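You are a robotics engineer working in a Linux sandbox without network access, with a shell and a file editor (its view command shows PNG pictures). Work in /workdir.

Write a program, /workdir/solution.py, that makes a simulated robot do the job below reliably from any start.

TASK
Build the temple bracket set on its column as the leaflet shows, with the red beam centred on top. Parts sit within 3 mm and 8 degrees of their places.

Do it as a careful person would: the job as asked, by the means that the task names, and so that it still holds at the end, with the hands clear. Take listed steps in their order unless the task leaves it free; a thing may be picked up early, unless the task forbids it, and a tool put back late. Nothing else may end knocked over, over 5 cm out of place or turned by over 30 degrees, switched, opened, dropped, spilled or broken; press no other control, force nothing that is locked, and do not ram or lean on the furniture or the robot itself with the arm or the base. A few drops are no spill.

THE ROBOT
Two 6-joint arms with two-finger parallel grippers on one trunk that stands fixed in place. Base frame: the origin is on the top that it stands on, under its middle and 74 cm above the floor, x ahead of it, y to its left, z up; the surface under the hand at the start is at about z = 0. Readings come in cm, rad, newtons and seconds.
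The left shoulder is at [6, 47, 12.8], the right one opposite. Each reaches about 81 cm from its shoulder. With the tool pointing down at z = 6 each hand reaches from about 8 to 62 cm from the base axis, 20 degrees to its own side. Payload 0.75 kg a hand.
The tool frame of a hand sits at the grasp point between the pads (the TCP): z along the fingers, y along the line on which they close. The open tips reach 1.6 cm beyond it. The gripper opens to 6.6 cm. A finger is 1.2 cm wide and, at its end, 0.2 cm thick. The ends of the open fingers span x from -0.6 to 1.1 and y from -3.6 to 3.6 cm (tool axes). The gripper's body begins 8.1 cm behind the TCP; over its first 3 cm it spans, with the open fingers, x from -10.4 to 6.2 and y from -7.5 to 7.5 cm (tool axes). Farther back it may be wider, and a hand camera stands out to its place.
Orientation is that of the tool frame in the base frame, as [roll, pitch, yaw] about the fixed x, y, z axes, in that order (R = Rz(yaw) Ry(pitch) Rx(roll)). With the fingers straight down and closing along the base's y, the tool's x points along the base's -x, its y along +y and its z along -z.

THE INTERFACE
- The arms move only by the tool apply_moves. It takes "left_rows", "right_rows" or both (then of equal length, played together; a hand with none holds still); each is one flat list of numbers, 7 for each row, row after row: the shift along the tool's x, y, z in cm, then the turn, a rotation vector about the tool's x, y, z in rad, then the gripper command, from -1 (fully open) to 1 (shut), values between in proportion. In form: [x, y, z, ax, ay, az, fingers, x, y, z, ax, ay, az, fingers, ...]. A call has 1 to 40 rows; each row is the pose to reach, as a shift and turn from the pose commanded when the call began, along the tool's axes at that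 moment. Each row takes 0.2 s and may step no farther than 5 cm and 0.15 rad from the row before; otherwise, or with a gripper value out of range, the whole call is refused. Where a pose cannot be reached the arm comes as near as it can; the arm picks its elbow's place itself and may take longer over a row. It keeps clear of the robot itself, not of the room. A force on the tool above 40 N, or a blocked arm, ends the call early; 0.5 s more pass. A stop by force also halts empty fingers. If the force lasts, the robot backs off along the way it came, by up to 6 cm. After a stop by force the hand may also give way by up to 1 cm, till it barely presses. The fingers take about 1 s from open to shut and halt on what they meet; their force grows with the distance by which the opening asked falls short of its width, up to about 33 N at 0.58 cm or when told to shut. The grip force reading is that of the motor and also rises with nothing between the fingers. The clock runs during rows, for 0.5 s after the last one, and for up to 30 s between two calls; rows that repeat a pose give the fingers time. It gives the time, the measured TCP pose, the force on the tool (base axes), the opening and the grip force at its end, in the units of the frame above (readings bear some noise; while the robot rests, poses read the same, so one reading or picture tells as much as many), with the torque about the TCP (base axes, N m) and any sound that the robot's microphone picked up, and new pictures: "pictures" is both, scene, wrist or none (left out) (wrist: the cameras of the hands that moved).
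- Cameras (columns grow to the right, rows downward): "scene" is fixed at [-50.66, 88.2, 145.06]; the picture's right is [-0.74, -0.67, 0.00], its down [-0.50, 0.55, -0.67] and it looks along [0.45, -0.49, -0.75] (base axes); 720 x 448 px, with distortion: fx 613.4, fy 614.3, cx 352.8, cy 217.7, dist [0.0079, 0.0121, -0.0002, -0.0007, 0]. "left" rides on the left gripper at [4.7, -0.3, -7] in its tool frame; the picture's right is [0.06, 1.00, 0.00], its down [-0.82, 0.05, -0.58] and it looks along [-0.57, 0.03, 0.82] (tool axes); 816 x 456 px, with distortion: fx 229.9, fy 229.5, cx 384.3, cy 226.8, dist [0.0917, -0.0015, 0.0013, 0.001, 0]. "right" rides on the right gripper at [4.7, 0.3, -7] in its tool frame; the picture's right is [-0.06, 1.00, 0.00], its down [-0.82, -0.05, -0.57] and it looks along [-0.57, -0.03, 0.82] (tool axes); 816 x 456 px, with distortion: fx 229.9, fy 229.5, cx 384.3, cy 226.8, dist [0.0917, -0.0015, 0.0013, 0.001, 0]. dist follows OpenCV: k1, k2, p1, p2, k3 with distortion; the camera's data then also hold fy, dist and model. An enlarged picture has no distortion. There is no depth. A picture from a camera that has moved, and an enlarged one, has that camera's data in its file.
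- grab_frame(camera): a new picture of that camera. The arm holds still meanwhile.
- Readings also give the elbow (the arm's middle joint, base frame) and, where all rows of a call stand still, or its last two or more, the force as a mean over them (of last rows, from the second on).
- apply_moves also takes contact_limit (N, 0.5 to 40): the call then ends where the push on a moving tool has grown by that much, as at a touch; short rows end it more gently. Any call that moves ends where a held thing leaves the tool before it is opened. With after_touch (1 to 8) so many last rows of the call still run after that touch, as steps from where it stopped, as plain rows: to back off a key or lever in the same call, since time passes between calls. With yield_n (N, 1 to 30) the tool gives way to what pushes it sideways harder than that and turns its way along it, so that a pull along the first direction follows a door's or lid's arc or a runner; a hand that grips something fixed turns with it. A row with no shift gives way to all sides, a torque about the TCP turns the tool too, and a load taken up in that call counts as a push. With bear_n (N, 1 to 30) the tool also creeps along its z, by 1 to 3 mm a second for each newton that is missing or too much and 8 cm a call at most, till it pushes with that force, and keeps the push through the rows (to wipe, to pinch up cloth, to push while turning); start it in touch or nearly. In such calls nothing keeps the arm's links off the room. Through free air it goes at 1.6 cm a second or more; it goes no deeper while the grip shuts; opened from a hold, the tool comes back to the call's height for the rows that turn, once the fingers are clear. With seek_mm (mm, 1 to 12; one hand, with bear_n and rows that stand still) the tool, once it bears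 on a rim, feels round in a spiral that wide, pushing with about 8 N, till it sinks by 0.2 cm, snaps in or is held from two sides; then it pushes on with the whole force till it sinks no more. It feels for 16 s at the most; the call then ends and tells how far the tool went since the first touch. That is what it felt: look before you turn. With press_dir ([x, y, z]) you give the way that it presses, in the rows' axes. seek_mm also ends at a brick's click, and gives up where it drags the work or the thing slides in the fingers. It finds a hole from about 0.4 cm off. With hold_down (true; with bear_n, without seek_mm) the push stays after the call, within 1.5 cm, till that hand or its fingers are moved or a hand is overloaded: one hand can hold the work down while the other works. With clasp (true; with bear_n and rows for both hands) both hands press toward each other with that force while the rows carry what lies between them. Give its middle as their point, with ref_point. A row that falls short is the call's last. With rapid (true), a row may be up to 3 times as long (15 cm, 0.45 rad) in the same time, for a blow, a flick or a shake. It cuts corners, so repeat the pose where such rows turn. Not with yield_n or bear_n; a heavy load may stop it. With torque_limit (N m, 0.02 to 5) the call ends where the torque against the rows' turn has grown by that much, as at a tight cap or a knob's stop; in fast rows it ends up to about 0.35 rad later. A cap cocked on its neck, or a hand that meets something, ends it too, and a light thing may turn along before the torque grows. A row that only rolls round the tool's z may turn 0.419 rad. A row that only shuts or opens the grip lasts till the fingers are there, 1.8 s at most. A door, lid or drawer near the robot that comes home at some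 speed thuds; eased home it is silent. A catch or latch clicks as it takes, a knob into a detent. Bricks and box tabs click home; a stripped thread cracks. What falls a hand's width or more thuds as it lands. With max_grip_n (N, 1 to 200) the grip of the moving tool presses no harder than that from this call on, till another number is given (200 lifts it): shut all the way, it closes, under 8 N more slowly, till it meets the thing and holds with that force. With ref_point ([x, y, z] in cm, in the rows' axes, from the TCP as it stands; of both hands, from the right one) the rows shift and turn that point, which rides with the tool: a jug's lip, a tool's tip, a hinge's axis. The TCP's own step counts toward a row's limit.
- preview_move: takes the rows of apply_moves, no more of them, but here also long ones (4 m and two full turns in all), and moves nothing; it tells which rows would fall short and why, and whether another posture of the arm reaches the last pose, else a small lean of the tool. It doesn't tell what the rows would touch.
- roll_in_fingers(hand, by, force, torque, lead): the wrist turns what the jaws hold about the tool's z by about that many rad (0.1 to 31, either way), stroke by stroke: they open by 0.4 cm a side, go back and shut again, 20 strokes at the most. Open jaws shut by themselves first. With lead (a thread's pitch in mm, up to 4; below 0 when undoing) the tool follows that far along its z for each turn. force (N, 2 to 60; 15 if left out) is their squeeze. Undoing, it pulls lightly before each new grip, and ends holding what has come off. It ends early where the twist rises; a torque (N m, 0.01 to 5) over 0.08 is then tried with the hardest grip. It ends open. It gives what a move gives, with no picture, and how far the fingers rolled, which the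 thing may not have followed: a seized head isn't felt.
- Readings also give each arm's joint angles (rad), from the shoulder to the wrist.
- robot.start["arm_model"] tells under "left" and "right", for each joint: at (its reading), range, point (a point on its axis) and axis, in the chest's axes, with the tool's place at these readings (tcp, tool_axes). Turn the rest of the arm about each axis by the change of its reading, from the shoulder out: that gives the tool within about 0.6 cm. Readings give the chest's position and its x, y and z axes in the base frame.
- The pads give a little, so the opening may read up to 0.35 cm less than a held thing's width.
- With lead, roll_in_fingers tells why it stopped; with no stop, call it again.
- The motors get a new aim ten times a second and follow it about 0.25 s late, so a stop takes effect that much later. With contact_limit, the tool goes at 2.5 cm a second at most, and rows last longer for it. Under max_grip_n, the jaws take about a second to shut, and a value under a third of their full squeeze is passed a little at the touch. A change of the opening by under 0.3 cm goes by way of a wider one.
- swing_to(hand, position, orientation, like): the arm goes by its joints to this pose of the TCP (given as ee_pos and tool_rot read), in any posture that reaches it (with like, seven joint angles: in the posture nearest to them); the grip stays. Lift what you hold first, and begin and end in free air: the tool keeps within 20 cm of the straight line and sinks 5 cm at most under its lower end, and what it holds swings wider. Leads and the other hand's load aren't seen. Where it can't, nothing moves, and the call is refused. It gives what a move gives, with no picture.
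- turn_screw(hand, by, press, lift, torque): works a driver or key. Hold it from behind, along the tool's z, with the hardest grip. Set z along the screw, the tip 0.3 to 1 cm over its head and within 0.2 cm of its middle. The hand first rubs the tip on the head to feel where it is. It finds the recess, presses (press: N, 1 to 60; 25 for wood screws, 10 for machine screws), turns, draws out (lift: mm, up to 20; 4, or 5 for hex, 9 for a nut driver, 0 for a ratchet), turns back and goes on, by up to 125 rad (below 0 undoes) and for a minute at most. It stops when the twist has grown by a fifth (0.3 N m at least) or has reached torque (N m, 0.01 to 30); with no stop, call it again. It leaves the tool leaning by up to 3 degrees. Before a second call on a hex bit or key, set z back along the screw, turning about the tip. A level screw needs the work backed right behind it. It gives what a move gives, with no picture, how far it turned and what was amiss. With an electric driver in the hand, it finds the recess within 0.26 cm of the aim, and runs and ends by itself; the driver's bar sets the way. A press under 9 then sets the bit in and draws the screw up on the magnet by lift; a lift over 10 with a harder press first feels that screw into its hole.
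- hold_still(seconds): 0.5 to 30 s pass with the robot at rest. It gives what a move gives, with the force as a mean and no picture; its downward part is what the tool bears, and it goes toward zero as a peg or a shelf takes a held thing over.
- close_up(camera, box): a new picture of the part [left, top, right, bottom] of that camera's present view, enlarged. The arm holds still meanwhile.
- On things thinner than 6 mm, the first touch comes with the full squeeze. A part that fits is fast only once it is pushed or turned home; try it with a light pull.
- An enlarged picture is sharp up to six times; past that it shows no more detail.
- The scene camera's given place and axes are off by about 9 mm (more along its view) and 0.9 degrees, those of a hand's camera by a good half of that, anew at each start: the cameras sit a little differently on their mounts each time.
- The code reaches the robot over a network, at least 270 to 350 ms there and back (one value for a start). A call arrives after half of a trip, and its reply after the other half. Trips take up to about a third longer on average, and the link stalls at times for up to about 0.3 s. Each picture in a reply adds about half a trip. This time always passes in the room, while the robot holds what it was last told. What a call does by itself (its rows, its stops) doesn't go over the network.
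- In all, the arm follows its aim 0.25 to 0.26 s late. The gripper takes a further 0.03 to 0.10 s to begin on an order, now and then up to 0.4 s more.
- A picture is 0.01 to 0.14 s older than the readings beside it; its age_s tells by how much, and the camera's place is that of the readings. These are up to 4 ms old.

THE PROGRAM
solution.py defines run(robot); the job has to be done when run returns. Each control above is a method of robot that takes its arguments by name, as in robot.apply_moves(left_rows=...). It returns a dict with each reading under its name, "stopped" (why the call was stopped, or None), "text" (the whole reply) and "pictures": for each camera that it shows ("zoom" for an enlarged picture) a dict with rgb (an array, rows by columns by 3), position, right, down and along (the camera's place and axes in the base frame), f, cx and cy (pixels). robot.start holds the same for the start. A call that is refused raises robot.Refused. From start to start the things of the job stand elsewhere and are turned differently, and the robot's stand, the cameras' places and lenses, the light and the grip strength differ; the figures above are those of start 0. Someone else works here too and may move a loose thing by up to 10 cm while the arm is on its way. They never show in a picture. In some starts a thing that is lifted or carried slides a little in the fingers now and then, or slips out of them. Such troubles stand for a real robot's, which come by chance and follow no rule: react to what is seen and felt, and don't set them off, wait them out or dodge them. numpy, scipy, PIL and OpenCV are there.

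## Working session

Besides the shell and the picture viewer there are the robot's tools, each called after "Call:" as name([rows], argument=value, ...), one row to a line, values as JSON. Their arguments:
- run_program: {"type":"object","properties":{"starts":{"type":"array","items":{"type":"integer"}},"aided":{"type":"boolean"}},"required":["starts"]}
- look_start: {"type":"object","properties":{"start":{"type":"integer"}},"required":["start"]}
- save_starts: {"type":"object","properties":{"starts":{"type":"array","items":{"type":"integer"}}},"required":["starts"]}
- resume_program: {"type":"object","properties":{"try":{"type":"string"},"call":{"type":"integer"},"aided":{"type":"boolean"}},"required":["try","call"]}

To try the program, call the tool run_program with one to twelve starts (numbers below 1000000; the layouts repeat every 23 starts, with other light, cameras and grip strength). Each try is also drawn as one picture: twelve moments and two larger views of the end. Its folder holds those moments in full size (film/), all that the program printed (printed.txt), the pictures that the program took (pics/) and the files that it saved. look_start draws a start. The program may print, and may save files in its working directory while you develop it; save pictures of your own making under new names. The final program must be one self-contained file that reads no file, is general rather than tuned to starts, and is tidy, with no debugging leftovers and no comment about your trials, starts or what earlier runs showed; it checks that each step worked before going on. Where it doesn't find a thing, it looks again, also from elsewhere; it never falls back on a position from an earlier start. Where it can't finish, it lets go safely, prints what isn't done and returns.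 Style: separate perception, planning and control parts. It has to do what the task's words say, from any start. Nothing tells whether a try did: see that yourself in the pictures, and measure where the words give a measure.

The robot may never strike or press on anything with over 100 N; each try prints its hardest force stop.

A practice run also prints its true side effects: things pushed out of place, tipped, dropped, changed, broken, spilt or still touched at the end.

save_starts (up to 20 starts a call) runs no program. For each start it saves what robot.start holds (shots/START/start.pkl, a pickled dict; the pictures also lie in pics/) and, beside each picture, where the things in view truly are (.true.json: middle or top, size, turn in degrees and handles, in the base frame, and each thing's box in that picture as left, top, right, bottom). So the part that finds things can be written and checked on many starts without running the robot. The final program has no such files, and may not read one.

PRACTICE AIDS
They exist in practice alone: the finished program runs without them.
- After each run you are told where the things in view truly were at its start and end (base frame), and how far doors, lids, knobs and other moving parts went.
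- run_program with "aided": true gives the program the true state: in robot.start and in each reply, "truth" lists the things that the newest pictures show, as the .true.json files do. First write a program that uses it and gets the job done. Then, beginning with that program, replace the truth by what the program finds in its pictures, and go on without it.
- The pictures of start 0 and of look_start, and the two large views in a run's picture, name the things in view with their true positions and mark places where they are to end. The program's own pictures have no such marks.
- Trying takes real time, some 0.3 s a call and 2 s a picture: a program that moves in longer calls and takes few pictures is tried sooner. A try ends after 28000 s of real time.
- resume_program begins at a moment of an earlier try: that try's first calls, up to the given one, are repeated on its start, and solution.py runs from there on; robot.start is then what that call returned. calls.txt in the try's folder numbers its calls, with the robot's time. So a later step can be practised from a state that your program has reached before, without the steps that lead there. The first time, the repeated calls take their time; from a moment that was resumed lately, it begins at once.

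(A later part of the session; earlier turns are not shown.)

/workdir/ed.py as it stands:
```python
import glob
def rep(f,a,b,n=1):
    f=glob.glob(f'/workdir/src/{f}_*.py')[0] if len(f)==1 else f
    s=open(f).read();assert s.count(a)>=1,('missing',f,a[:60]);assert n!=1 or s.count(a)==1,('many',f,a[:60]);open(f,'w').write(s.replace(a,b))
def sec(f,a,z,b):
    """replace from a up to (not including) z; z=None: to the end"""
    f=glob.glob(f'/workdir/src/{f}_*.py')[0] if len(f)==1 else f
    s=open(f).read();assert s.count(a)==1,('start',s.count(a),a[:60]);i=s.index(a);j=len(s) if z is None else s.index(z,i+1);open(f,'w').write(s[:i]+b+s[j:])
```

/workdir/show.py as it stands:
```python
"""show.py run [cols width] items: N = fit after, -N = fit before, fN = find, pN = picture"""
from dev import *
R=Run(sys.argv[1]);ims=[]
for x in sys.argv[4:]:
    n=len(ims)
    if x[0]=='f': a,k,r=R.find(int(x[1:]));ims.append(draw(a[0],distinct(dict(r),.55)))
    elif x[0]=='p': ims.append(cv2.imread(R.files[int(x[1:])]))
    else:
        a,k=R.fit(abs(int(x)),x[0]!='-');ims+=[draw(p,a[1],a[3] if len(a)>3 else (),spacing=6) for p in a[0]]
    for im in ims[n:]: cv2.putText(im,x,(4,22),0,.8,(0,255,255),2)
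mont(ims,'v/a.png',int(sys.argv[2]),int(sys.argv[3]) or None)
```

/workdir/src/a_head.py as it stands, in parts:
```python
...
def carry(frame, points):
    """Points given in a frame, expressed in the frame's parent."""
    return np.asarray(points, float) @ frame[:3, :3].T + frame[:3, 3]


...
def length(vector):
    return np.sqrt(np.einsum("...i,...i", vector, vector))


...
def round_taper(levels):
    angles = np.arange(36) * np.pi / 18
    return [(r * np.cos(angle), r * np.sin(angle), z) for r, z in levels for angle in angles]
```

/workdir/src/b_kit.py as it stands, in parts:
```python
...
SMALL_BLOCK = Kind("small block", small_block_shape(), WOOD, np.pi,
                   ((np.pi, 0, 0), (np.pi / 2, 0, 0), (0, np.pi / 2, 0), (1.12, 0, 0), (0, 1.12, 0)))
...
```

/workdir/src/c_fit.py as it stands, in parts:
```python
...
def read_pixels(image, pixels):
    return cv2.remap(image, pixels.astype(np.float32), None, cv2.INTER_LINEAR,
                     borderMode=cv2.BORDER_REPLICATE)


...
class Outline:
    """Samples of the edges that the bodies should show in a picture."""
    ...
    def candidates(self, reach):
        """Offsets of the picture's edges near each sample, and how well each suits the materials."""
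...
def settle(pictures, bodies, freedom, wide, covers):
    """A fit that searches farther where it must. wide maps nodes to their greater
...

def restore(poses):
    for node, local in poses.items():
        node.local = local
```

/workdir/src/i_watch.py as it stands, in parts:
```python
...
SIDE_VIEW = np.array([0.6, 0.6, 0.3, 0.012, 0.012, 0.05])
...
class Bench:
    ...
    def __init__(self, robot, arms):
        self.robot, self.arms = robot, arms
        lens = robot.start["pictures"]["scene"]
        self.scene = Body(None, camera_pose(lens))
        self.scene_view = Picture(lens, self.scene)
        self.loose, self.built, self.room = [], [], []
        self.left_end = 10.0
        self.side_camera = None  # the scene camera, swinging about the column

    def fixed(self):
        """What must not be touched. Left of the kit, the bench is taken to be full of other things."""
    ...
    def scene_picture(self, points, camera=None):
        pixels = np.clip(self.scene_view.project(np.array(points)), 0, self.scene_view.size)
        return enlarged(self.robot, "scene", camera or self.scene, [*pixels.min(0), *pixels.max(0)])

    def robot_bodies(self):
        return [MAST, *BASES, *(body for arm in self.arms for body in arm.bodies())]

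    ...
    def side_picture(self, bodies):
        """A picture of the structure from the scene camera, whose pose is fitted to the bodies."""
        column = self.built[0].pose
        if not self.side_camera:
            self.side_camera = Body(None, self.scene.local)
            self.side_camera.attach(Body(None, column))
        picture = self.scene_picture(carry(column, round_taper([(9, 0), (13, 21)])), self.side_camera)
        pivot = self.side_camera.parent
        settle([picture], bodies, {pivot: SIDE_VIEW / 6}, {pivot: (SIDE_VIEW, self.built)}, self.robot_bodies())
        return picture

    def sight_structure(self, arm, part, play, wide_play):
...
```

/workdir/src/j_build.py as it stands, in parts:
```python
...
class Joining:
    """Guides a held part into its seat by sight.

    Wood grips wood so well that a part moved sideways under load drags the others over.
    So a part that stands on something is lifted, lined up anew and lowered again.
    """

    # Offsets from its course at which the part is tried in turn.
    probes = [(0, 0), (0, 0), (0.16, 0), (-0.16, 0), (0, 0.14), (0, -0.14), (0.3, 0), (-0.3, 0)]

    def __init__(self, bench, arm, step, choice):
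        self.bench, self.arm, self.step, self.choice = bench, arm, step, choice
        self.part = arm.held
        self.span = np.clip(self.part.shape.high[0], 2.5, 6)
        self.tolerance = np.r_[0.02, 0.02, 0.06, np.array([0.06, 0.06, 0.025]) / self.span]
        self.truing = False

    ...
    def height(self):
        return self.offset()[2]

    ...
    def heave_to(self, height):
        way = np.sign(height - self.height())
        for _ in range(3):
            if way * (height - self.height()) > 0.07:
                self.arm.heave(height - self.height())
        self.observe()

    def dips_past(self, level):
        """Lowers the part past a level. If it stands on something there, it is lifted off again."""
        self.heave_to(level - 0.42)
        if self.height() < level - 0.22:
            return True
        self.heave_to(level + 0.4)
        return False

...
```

```bash
cd /workdir; export OMP_NUM_THREADS=1 OPENBLAS_NUM_THREADS=1; cat > /tmp/e.py <<'E'
from ed import *
rep('c','''def restore(poses):''','''def movement(before, after, bodies, covers):
    """By about how many pixels the bodies' edges have moved between two pictures from one place."""
    outline = Outline(before, bodies, 4, covers)
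    pixels = outline.pixels[outline.candidates(3)[1].max(1) > 0.3]
    first, second = (cv2.GaussianBlur(picture.rgb, None, 2) for picture in (before, after))
    change, slope = (cv2.blur(length(values) ** 2, (5, 5))
                     for values in (second - first, np.dstack(np.gradient(first, axis=(0, 1)))))
    return np.median(read_pixels(np.sqrt(change / (slope + 1)), pixels[None])) if len(pixels) > 20 else 0.0


def restore(poses):''')
rep('i','''        self.side_camera = None  # the scene camera, swinging about the column
''','''        self.side_camera = None  # the scene camera, swinging about the column
        self.side_view = None  # its latest picture
''')
rep('i','''        picture = self.scene_picture(carry(column, round_taper([(9, 0), (13, 21)])), self.side_camera)
        pivot = self.side_camera.parent
        settle([picture], bodies, {pivot: SIDE_VIEW / 6}, {pivot: (SIDE_VIEW, self.built)}, self.robot_bodies())
        return picture
''','''        self.side_view = self.scene_picture(carry(column, round_taper([(9, 0), (13, 21)])), self.side_camera)
        pivot = self.side_camera.parent
        settle([self.side_view], bodies, {pivot: SIDE_VIEW / 6}, {pivot: (SIDE_VIEW, self.built)}, self.robot_bodies())
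        return self.side_view

    def tipped_since(self, side_view, held):
        return movement(side_view, self.side_view, self.built[2:], self.robot_bodies() + [held]) > 0.95
''')
rep('j','''        self.heave_to(level - 0.42)
        if self.height() < level - 0.22:
            return True
''','''        untouched = self.bench.side_view
        self.heave_to(level - 0.42)
        on_peg = self.part.kind is SMALL_BLOCK and self.bench.tipped_since(untouched, self.part)
        if self.height() < level - 0.2 and not on_peg:
            return True
''')
rep('j','[(0, 0), (0, 0), (0.16, 0), (-0.16, 0), (0, 0.14), (0, -0.14), (0.3, 0), (-0.3, 0)]','[(0, 0)] * 3 + [(0.15, 0), (-0.15, 0), (0, 0.12), (0, -0.12), (0.3, 0), (-0.3, 0)]')
E
python3 /tmp/e.py; grep -E "find|TAKE|REPLY" runs/024_start5/log.txt | head -14 | cut -c1-220; python3 show.py 024_start5 2 800 p13 p14 p17 p18; grep -i -E "sound|thud" runs/024_start5/calls.txt | head -3
```

```text
   4.2 c5  find0 p 2 sb 0.93 (29.4 -39.8 15 t0); sb 0.89 (37.2 -36.8 123 t0); sb 0.74 (48.8 -35.6 22 t180)
   4.2 c6  find1 p 3 sb 1.00 (29.4 -39.8 16 t0); rb 0.99 (46.3 -10.8 98 t0); sb 0.97 (48.7 -35.3 18 t0); sb 0.97 (12.6 -11.1 29 t0); sb 0.97 (37.2 -36.7 123 t0); lb 0.96 (20.6 -15.5 21 t0); sb 0.89 (37.2 -20.9 90 t0); c 
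   4.2 c7  find2 p 4 sb 1.00 (12.6 -11.1 29 t0); lba 0.99 (41.3 18.1 73 t0); lb 0.99 (20.6 -15.5 21 t0); sba 0.99 (25.3 9.0 50 t0); rb 0.96 (46.3 -10.8 98 t0); c 0.94 (34.4 -9.6 78 t0); sb 0.93 (48.7 -35.3 -158 t0); sb 0
   4.2 c8  find3 p 5 lba 0.99 (41.3 18.1 73 t0); sba 0.98 (25.3 9.0 50 t0); lra 0.96 (33.9 23.6 90 t0); sra 0.96 (12.8 20.9 144 t0); rb 0.81 (46.3 -10.8 98 t0); sb 0.80 (19.3 -7.6 89 t180); sb 0.68 (41.8 40.9 89 t0); sb 
  24.6 c11  find4 p 7 rb 1.00 (46.0 -11.1 96 t0); c 0.95 (34.3 -9.7 77 t0); sb 0.69 (36.8 -21.0 87 t0)
  24.6 c12 TAKE right lb [ 21.3 -16.3   0. ] cost 0.2 lean -20 roll 0 at [0.  0.  1.6] spot None
  31.3 c14  find5 p 9 lb 0.97 (21.6 -15.9 19 t0); sb 0.88 (20.6 -7.9 91 t0); sb 0.86 (13.6 -11.2 31 t0)
  50.9 c25 REPLY stopped in row 9 (right hand): the held thing left the tool; the commanded pose is now the measured one []
  57.3 c28  find6 p 13 sb 0.95 (30.0 -40.6 15 t0); sb 0.95 (37.9 -37.6 123 t0); sb 0.93 (49.3 -36.1 20 t0)
  57.3 c29  find7 p 14 sb 1.00 (13.2 -11.9 -151 t0); rb 0.99 (47.0 -11.5 98 t0); sb 0.97 (49.3 -36.1 19 t0); sb 0.97 (37.9 -37.7 123 t0); sb 0.89 (30.1 -40.6 15 t0); sb 0.77 (20.1 -8.4 91 t0); sb 0.63 (39.6 -22.4 67 t0);
  57.3 c30  find8 p 15 lba 1.00 (41.9 17.3 73 t0); sba 0.99 (26.0 8.2 50 t0); rb 0.97 (47.0 -11.6 98 t0); sb 0.96 (13.3 -11.9 29 t0); sra 0.94 (13.4 20.1 145 t0); sb 0.85 (20.1 -8.4 91 t0); sb 0.79 (49.1 -34.7 -85 t90); 
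  57.3 c31  find9 p 16 sba 0.99 (26.0 8.2 50 t0); sra 0.98 (13.5 20.1 144 t0); lba 0.97 (41.9 17.2 73 t0); lra 0.96 (34.6 22.8 90 t0); sb 0.81 (19.9 -8.4 -91 t180); rb 0.69 (47.0 -11.6 98 t0); sb 0.66 (26.6 38.9 108 t90)
  80.6 c33  find10 p 17 sba 0.94 (26.0 9.1 52 t0); sra 0.94 (13.5 20.5 145 t0); lra 0.89 (34.5 23.5 91 t0)
  88.6 c35  find11 p 18 lba 0.94 (41.7 16.8 72 t0); lra 0.87 (34.2 22.1 90 t0); sba 0.79 (25.8 7.7 51 t0)
```

View /workdir/v/a.png

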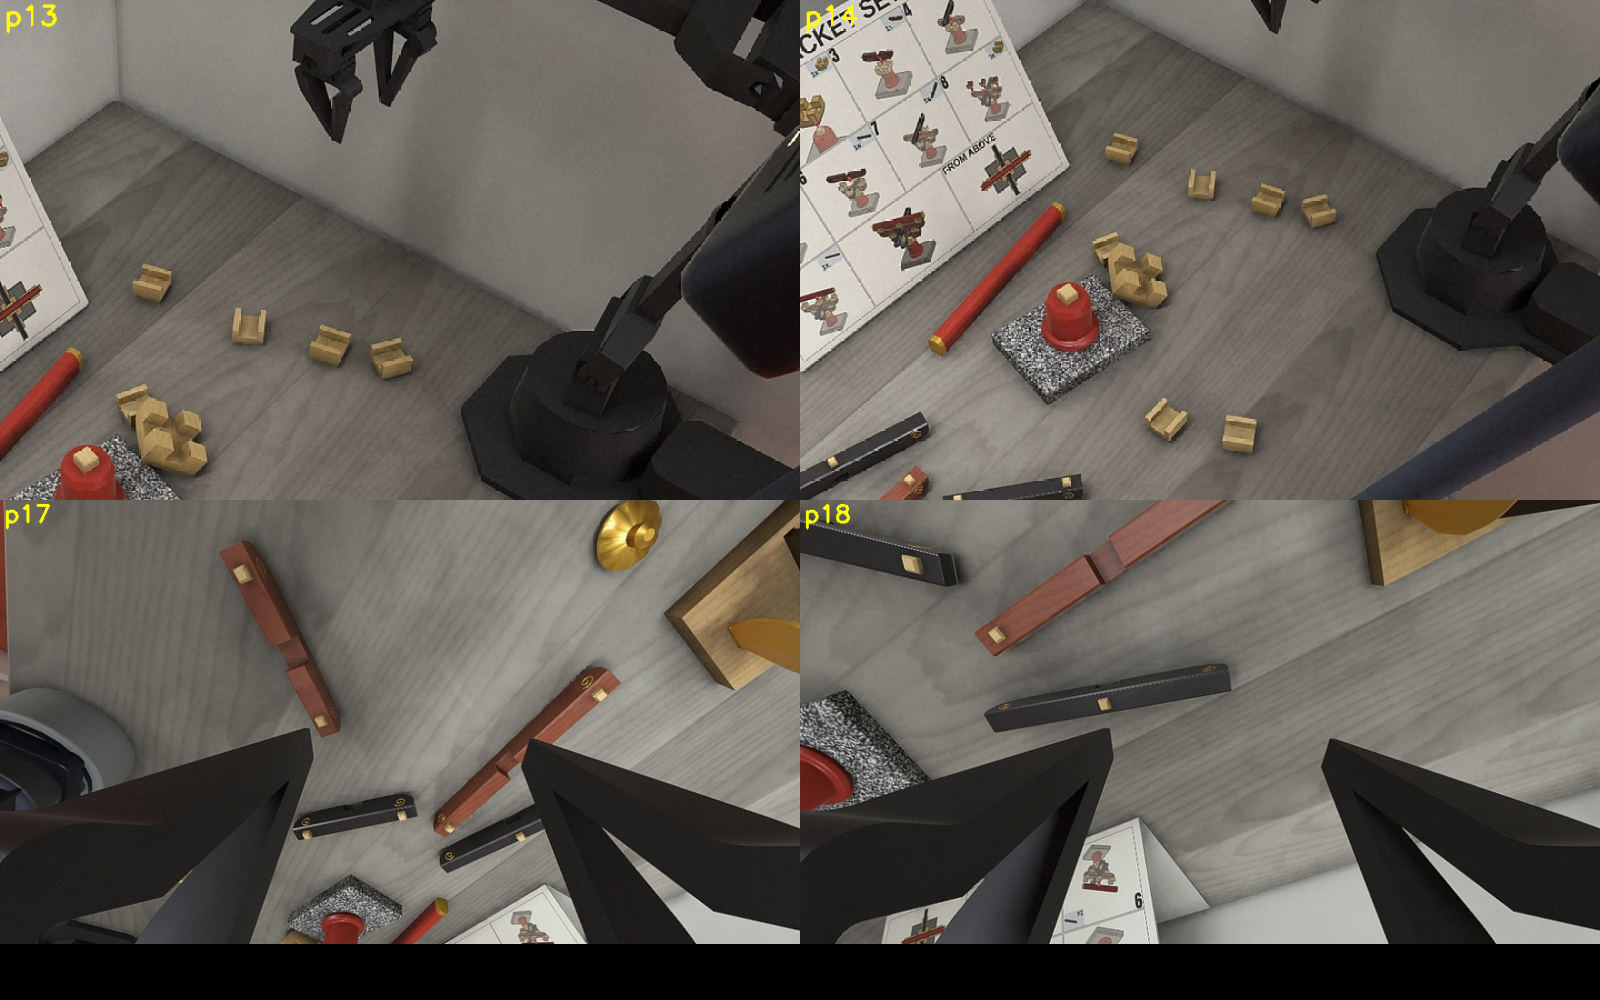

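```bash
cd /workdir; export OMP_NUM_THREADS=1 OPENBLAS_NUM_THREADS=1; grep -E "find|REPLY" runs/017_start19/log.txt | awk '/row 8/{f=1} f' | head -16 | sed -E 's/(sb|rb) [01]\.[0-9]+ \([^)]*\);? ?//g' | cut -c1-160
```

```text
 761.5 c488 REPLY stopped in row 8 (right hand): the held thing left the tool; the commanded pose is now the measured one []
 768.5 c491  find27 p 217 
 768.5 c492  find28 p 218 lba 0.60 (7.1 -16.4 52 t0)
 768.5 c493  find29 p 219 
 768.5 c494  find30 p 220 
 776.8 c496  find31 p 221 
 781.1 c498  find32 p 222 
 783.7 c500  find33 p 223 
 786.9 c502  find34 p 224 
 794.1 c505  find35 p 225 
 797.0 c507  find36 p 226 
 801.4 c509  find37 p 227 
 804.8 c511  find38 p 228 
 808.0 c513  find39 p 229 
 811.0 c515  find40 p 230 
 814.0 c517  find41 p 231 
```

```bash
cd /workdir; python3 show.py 017_start19 2 800 p218 p224 p225 p226
```

```text
(no output)
```

View /workdir/v/a.png

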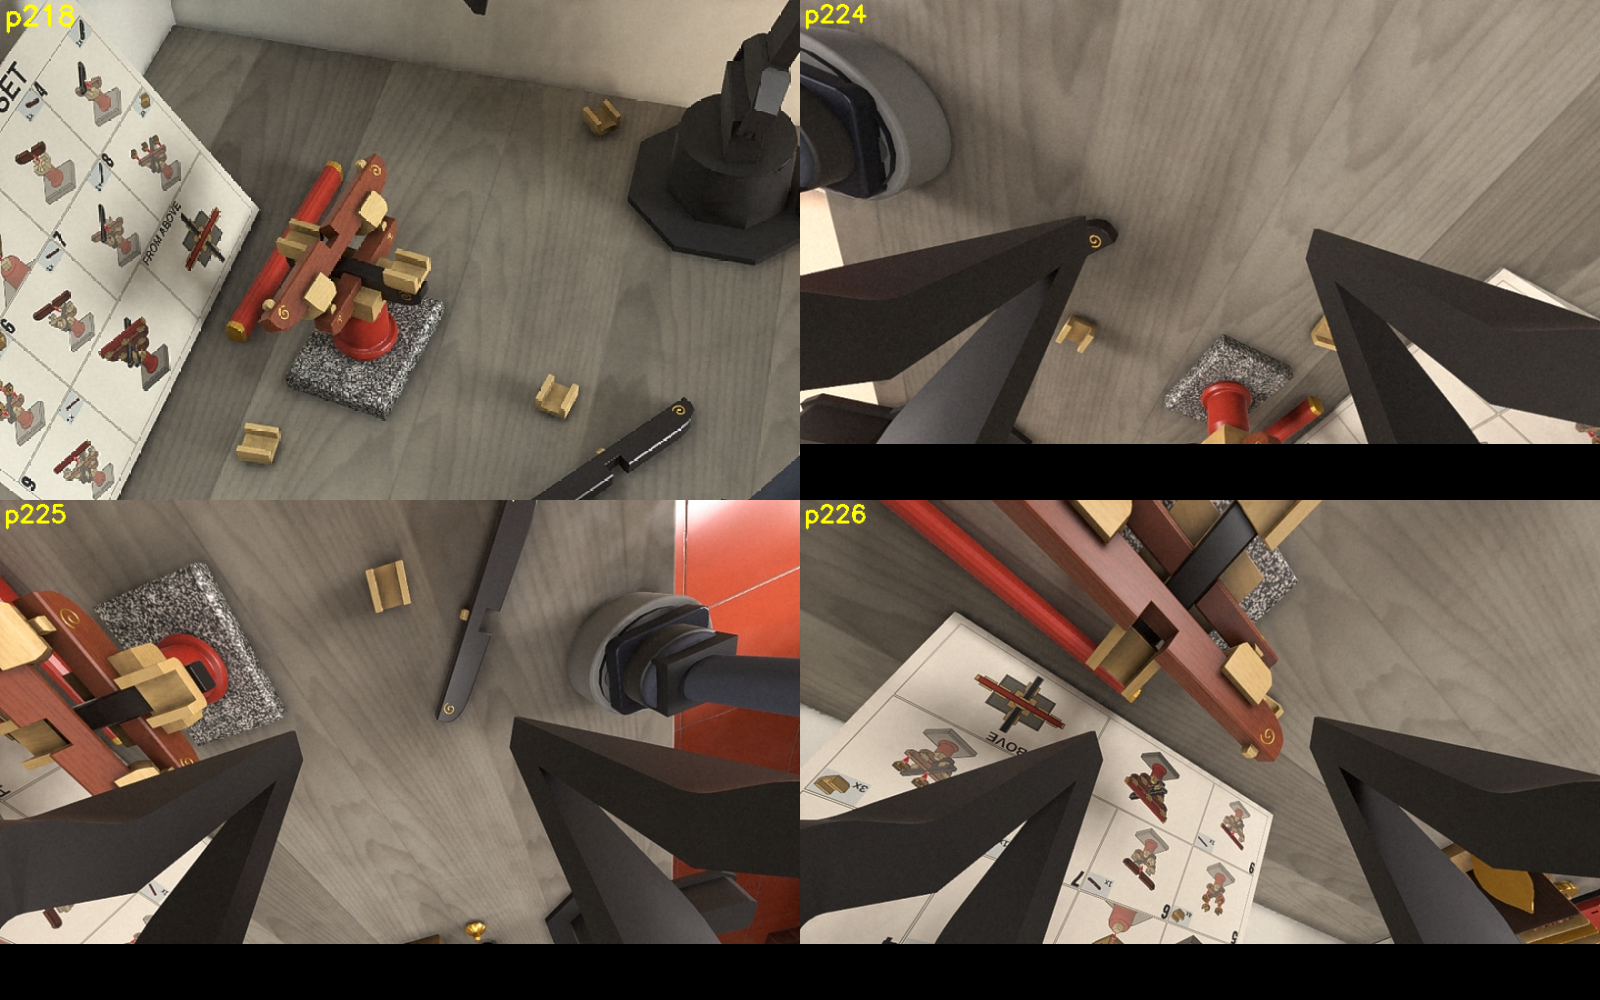

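```bash
cd /workdir; cp -r src bak/7; wc -l src/*; cat mk.sh; cat ed.py; cat st.sh; ls; ls runs | tail -20
```

```text
   188 src/a_head.py
   159 src/b_kit.py
   297 src/c_fit.py
   214 src/d_find.py
    55 src/e_room.py
    50 src/f_kin.py
   373 src/g_plan.py
   229 src/h_arm.py
   215 src/i_watch.py
   452 src/j_build.py
  2232 total
#!/bin/bash
cd /workdir; cat src/*.py > solution.py; if [ "$1" != final ]; then cat devlayer.py $1 >> solution.py; fi; python3 -c "import solution" && wc -l solution.py
import glob
def rep(f,a,b,n=1):
    f=glob.glob(f'/workdir/src/{f}_*.py')[0] if len(f)==1 else f
    s=open(f).read();assert s.count(a)>=1,('missing',f,a[:60]);assert n!=1 or s.count(a)==1,('many',f,a[:60]);open(f,'w').write(s.replace(a,b))
def sec(f,a,z,b):
    """replace from a up to (not including) z; z=None: to the end"""
    f=glob.glob(f'/workdir/src/{f}_*.py')[0] if len(f)==1 else f
    s=open(f).read();assert s.count(a)==1,('start',s.count(a),a[:60]);i=s.index(a);j=len(s) if z is None else s.index(z,i+1);open(f,'w').write(s[:i]+b+s[j:])
#!/bin/bash
# compact story of runs
for d in runs/$1*; do echo "== $d"; grep -E "SETBACK|INSERT|SETDOWN|HANDOVER|ANCHOR|END|DIP|REFUSED|Error" $d/log.txt | awk '{ if($3=="INSERT") printf " | %s%s", $4, substr($5,1,1); else if($3=="DIP") printf "%s", ($5=="True"?"+":"-"); else if($3=="SETDOWN") printf " sd"; else if($3=="ANCHOR") printf " anch"; else {$1=""; printf "\n  %s", substr($0,1,130)} } END {print ""}' | uniq -f1 -c | sed 's/^ *1 //'; done
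all_truth.txt
an1.py
an2.py
bak
bundle.py
colstat.py
crop.py
dev.py
devlayer.py
dimfit.py
dimfit2.py
dimfit3.py
ed.py
exp
lg.py
log.txt
mk.sh
mont.py
o1.txt
o2.txt
pics
plot_layouts.py
pre.sh
rooms.pkl
rows.pkl
runs
shots
show.py
solution.py
src
st.sh
start0
t1.py
t2.py
t3.py
t_band.py
t_blk.py
t_dist.py
t_e10.py
t_e6.py
t_e7.py
t_e9.py
t_err.py
t_find.py
t_find2.py
t_finds.py
t_idle.py
t_mock.py
t_nudge.py
t_plan.py
t_room.py
t_slips.py
v
walls.py
016_start13
016_start15
016_start19
016_start3
017_start0
017_start10
017_start13
017_start15
017_start19
017_start3
018_start3
019_start3
020_start3
021_start3
022_start3
023_start3
024_start0
024_start13
024_start19
024_start5
```

```bash
cd /workdir; cat src/a_head.py src/b_kit.py
```

```text
"""Builds the temple bracket set on its column.

Lengths are in cm, angles in rad, poses are 4 x 4 matrices in the base frame.
The file has four parts: geometry, perception, planning and control.
"""
import itertools
from dataclasses import dataclass

import cv2
import numpy as np
from scipy.linalg import block_diag
from scipy.ndimage import gaussian_filter1d, maximum_filter1d, median_filter, uniform_filter1d
from scipy.spatial import ConvexHull
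from scipy.spatial.transform import Rotation

# ======================================================================
# Geometry
# ======================================================================

UP = np.array([0.0, 0.0, 1.0])
RANDOM = np.random.default_rng(0)


def rot(vector):
    return cv2.Rodrigues(np.asarray(vector, float))[0]


def rotvec(matrix):
    return Rotation.from_matrix(matrix).as_rotvec()


def rot_x(angle):
    return rot([angle, 0, 0])


def rot_y(angle):
    return rot([0, angle, 0])


def rot_z(angle):
    return rot([0, 0, angle])


def pose(position=(0, 0, 0), rotation=None):
    result = np.eye(4)
    result[:3, 3] = position
    if rotation is not None:
        result[:3, :3] = rotation
    return result


def upright(x, y, z, yaw):
    return pose((x, y, z), rot_z(yaw))


def inverse(frame):
    return pose(-frame[:3, :3].T @ frame[:3, 3], frame[:3, :3].T)


def carry(frame, points):
    """Points given in a frame, expressed in the frame's parent."""
    return np.asarray(points, float) @ frame[:3, :3].T + frame[:3, 3]


def shifted(frame, shift):
    return pose(frame[:3, 3] + shift, frame[:3, :3])


def moved(frame, step):
    """The frame after a shift and a turn about its origin, both in base axes."""
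    return pose(frame[:3, 3] + step[:3], rot(step[3:]) @ frame[:3, :3])


def difference(frame, origin):
    """The step for which moved(origin, step) is the frame."""
    return np.r_[frame[:3, 3] - origin[:3, 3], rotvec(frame[:3, :3] @ origin[:3, :3].T)]


def offset_from(frame, origin):
    """Shift and turn of a frame from another, in the axes of the other."""
    return difference(inverse(origin) @ frame, np.eye(4))


def yaw_of(frame):
    return np.arctan2(frame[1, 0], frame[0, 0])


def tilt_of(frame):
    return np.arccos(np.clip(frame[2, 2], -1, 1))


def wrap(angle, period=2 * np.pi):
    return (angle + period / 2) % period - period / 2


def length(vector):
    return np.sqrt(np.einsum("...i,...i", vector, vector))


def in_own_axes(frame, play):
    """Likely errors along and about the axes of a frame's parent, taken into the frame's own."""
    return length(np.kron(np.eye(2), frame[:3, :3].T) * play)


def ramp(value, low, high):
    """0 at low, 1 at high, linear between them."""
    return np.clip((value - low) / (high - low), 0, 1)


ANYTHING, WOOD, REDDISH, RED, BLACK, GOLD, STONE, UNSURE = range(8)


class Solid:
    """A convex piece of one material."""

    def __init__(self, corners, material=UNSURE):
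        self.corners = np.array(corners, float)
        self.material = material
        self.centre = (self.corners.min(0) + self.corners.max(0)) / 2
        self.radius = length(self.corners - self.centre).max()
        hull = ConvexHull(self.corners)
        self.planes = np.unique(hull.equations.round(6) + 0.0, axis=0)
        normals = hull.equations[:, :3]
        self.edges = np.array([
            [*self.corners[np.delete(hull.simplices[face], k)], normals[face], normals[other]]
            for (face, k), other in np.ndenumerate(hull.neighbors)
            if other > face and normals[face] @ normals[other] < 0.9995])


class Shape:
    """A rigid union of solids. An edge holds its two ends and its two faces' normals."""

    def __init__(self, solids):
        self.solids = solids
        self.edges = np.concatenate([solid.edges for solid in solids])
        self.corners = np.concatenate([solid.corners for solid in solids])
        self.low, self.high = self.corners.min(0), self.corners.max(0)

    def distance(self, points, limit):
        """Distance of points from the surface, below zero inside, cut off at the limit."""
        bound = length(np.maximum(np.maximum(self.low - points, points - self.high), 0))
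        result = np.minimum(bound, limit)
        near = bound < limit
        if near.any():
            gap = np.min([(points[near] @ solid.planes[:, :3].T + solid.planes[:, 3]).max(1)
                          for solid in self.solids], axis=0)
            result[near] = np.minimum(np.where(gap > 0, np.maximum(gap, bound[near]), gap), limit)
        return result


def resting(shape, rotation):
    """The pose in which a shape, turned so, touches the table with its middle over the origin."""
    corners = shape.corners @ rotation.T
    return pose(-(corners.min(0) + corners.max(0) * (1, 1, 0)) / (2, 2, 1), rotation)


class Body:
    """A frame that may have a shape, and that rides on its parent."""

    def __init__(self, shape=None, local=np.eye(4), parent=None):
        self.shape, self.local, self.parent = shape, local, parent
        self.expected = None  # the local pose that fits are drawn to, if not the last one

    @property
    def pose(self):
        return self.parent.pose @ self.local if self.parent else self.local

    def rides_on(self, other):
        return self is other or (self.parent is not None and self.parent.rides_on(other))

    def attach(self, parent):
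        self.local = inverse(parent.pose) @ self.pose if parent else self.pose
        self.parent, self.expected = parent, None


def cuboid(xs, ys, zs):
    return list(itertools.product(xs, ys, zs))


def square_taper(levels, x=0.0):
    return [point for half, z in levels for point in cuboid((x - half, x + half), (-half, half), [z])]


def round_taper(levels):
    angles = np.arange(36) * np.pi / 18
    return [(r * np.cos(angle), r * np.sin(angle), z) for r, z in levels for angle in angles]


# ======================================================================
# The kit. A part's origin is the middle of its underside, and its x axis
# runs along its length or its channel.
# ======================================================================

COLUMN_TOP = 7.8
LARGE_FLOOR = 2.0
SMALL_FLOOR = 1.3
ARM_HEIGHT = 2.6
INNER_PEG = 5.34
OUTER_PEG = 9.04
FOOT = np.array([7.02, 5.22, 1.75])


def column_shape():
    return Shape([
        Solid(cuboid((-FOOT[0], FOOT[0]), (-FOOT[1], FOOT[1]), (0, FOOT[2])), STONE),
        Solid(round_taper([(2.8, FOOT[2]), (3.2, 2.64), (2.95, 2.82)]), RED),
        Solid(round_taper([(2.42, 2.7), (2.42, 6.92), (2.12, COLUMN_TOP)]), RED),
        Solid(square_taper([(0.8, COLUMN_TOP), (0.8, 8.65), (0.7, 9.0)]), WOOD)])


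def large_block_shape():
    ears = [Solid(cuboid((i * 0.96, i * 2.85), (j * 0.96, j * 2.85), (LARGE_FLOOR, 3.5)), WOOD)
            for i in (-1, 1) for j in (-1, 1)]
    levels = [(2.1, 0), (2.5, 0.63), (2.85, 1.37), (2.85, LARGE_FLOOR)]
    return Shape([Solid(square_taper(levels), WOOD)] + ears)


def small_block_shape():
    ears = [Solid(cuboid((-1.55, 1.55), (j * 0.96, j * 1.55), (SMALL_FLOOR, 2.3)), WOOD)
            for j in (-1, 1)]
    levels = [(1.18, 0), (1.55, 0.76), (1.55, SMALL_FLOOR)]
    return Shape([Solid(square_taper(levels), WOOD)] + ears)


def arm_shape(half_length, material, pegs):
    """Reddish arms are notched from above, black ones from below."""
    def rim(x, z, chamfer):
        narrow = 0.9 - abs(chamfer)
        return cuboid([x], (-narrow, narrow), [z]) + cuboid([x], (-0.9, 0.9), [z + chamfer])

    notch, chamfer = 0.95, 0.15
    underside = [(notch, 0)] + [(half_length - back, z) for back, z in
                                [(3, 0), (1.85, 0.07), (0.9, 0.36), (0.3, 0.8), (0, 1.4)]]
    solids = [Solid(sum((rim(i * x, z, chamfer) + rim(i * x, ARM_HEIGHT, -chamfer)
                         for x, z in underside), []), material) for i in (-1, 1)]
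    outer = (0, chamfer) if material == REDDISH else (ARM_HEIGHT, -chamfer)
    bridge = sum((rim(x, *outer) + rim(x, ARM_HEIGHT / 2, 0) for x in (-notch, notch)), [])
    peg = [(0.4, ARM_HEIGHT), (0.4, ARM_HEIGHT + 0.38), (0.28, ARM_HEIGHT + 0.6)]
    return Shape(solids + [Solid(bridge, material)] + [Solid(square_taper(peg, x), WOOD) for x in pegs])


def beam_shape():
    profile = [(0.77, 0), (0.895, 0.12), (0.895, 1.75), (0.64, 2.22), (0.28, 2.41)]
    return Shape([
        Solid([point for y, z in profile for point in cuboid(span, (-y, y), [z])], material)
        for span, material in [((-11.33, 11.33), RED), ((-12, -11.33), GOLD), ((11.33, 12), GOLD)]])


@dataclass(eq=False)
class Kind:
    name: str
    shape: Shape
    material: int
    period: float = np.pi  # the turn after which it looks the same
    falls: tuple = ((np.pi / 2, 0, 0),)  # the turns after which it lies still when it has fallen over


COLUMN = Kind("column", column_shape(), RED, np.pi, ())
LARGE_BLOCK = Kind("large block", large_block_shape(), WOOD, np.pi / 2, ((np.pi, 0, 0), (np.pi / 2, 0, 0), (1, 0, 0)))
SMALL_BLOCK = Kind("small block", small_block_shape(), WOOD, np.pi,
                   ((np.pi, 0, 0), (np.pi / 2, 0, 0), (0, np.pi / 2, 0), (1.12, 0, 0), (0, 1.12, 0)))
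SHORT_REDDISH = Kind("short reddish arm", arm_shape(6.8, REDDISH, (-INNER_PEG, INNER_PEG)), REDDISH)
SHORT_BLACK = Kind("short black arm", arm_shape(6.8, BLACK, (-INNER_PEG, INNER_PEG)), BLACK)
LONG_REDDISH = Kind("long reddish arm", arm_shape(10.6, REDDISH, (-OUTER_PEG, OUTER_PEG)), REDDISH)
LONG_BLACK = Kind("long black arm", arm_shape(10.0, BLACK, (0,)), BLACK)
BEAM = Kind("red beam", beam_shape(), RED)
KINDS = [COLUMN, BEAM, LONG_REDDISH, LONG_BLACK, LARGE_BLOCK, SHORT_REDDISH, SHORT_BLACK, SMALL_BLOCK]


class Part(Body):
    def __init__(self, kind, local, parent=None):
        super().__init__(kind.shape, local, parent)
        self.kind = kind

    @property
    def middle(self):
        return carry(self.pose, (self.shape.low + self.shape.high) / 2)


def fallen(frame):
    return tilt_of(frame) > 0.8


def alike_poses(kind, frame):
    return [frame @ upright(0, 0, 0, turn) for turn in np.arange(0, 6.2, kind.period)]


def nearest_alike(kind, frame, other):
    return min(alike_poses(kind, frame), key=lambda alike: length(difference(alike, other)[3:]))


@dataclass(eq=False)
class Step:
    """One part of the leaflet. Steps refer to each other by their numbers; the column is 0."""
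    kind: Kind
    place: np.ndarray  # in the column's frame
    base: int  # the step whose part it moves with
    entry: float  # height over its place at which it begins to engage
    across: tuple = ()  # steps whose channels or notches must take it
    along: tuple = ()  # steps between which it must be centred lengthwise


def leaflet_steps():
    short = COLUMN_TOP + LARGE_FLOOR
    lower = short + ARM_HEIGHT
    long = lower + SMALL_FLOOR
    upper = long + ARM_HEIGHT
    cross = np.pi / 2
    return [
        Step(COLUMN, np.eye(4), 0, 0),
        Step(LARGE_BLOCK, upright(0, 0, COLUMN_TOP, 0), 0, 1.2),
        Step(SHORT_REDDISH, upright(0, 0, short, 0), 1, 1.5),
        Step(SHORT_BLACK, upright(0, 0, short, cross), 1, ARM_HEIGHT, across=(1,)),
        Step(SMALL_BLOCK, upright(0, INNER_PEG, lower, cross), 3, 0.6),
        Step(SMALL_BLOCK, upright(0, -INNER_PEG, lower, cross), 3, 0.6),
        Step(SMALL_BLOCK, upright(INNER_PEG, 0, lower, 0), 2, 0.6),
        Step(SMALL_BLOCK, upright(-INNER_PEG, 0, lower, 0), 2, 0.6),
        Step(LONG_REDDISH, upright(0, 0, long, 0), 1, 1.0, across=(6, 7), along=(4, 5)),
        Step(LONG_BLACK, upright(0, 0, long, cross), 1, ARM_HEIGHT, across=(4, 5), along=(2,)),
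        Step(SMALL_BLOCK, upright(0, 0, upper, 0), 9, 0.6),
        Step(SMALL_BLOCK, upright(OUTER_PEG, 0, upper, 0), 8, 0.6),
        Step(SMALL_BLOCK, upright(-OUTER_PEG, 0, upper, 0), 8, 0.6),
        Step(BEAM, upright(0, 0, upper + SMALL_FLOOR, 0), 8, 1.0, across=(10, 11, 12), along=(0, 10))]


STEPS = leaflet_steps()


def finger_shape(side):
    """A finger as the hand's camera sees it, from its pad. Only its end is known exactly."""
    def section(z, back, front, inner, outer):
        return [(back, side * inner, z), (back, side * outer, z),
                (front, side * inner, z), (front, side * outer, z)]

    middle = section(-1, -1.155, 1.22, 0.25, 1.34)
    return Shape([
        Solid(section(1.5, -0.25, 0.75, 0, 0.16) + middle, BLACK),
        Solid(section(-1, -1.25, 1.3, 0.15, 1.45) + section(-6.5, -3.5, 2.7, 0.6, 4.2))])


FINGERS = {side: finger_shape(side) for side in (-1, 1)}

# The hand behind the fingers: rail, wrist, camera bracket and camera.
HAND_BOXES = [((-2, 2), (-7.6, 7.6), (-10.3, -7.3)), ((-3.6, 3), (-3, 3), (-22, -10.3)),
              ((-11.2, -3.6), (-2.2, 2.2), (-14.4, -10.4)), ((2, 6.3), (-1, 1), (-9.4, -7.2))]
```

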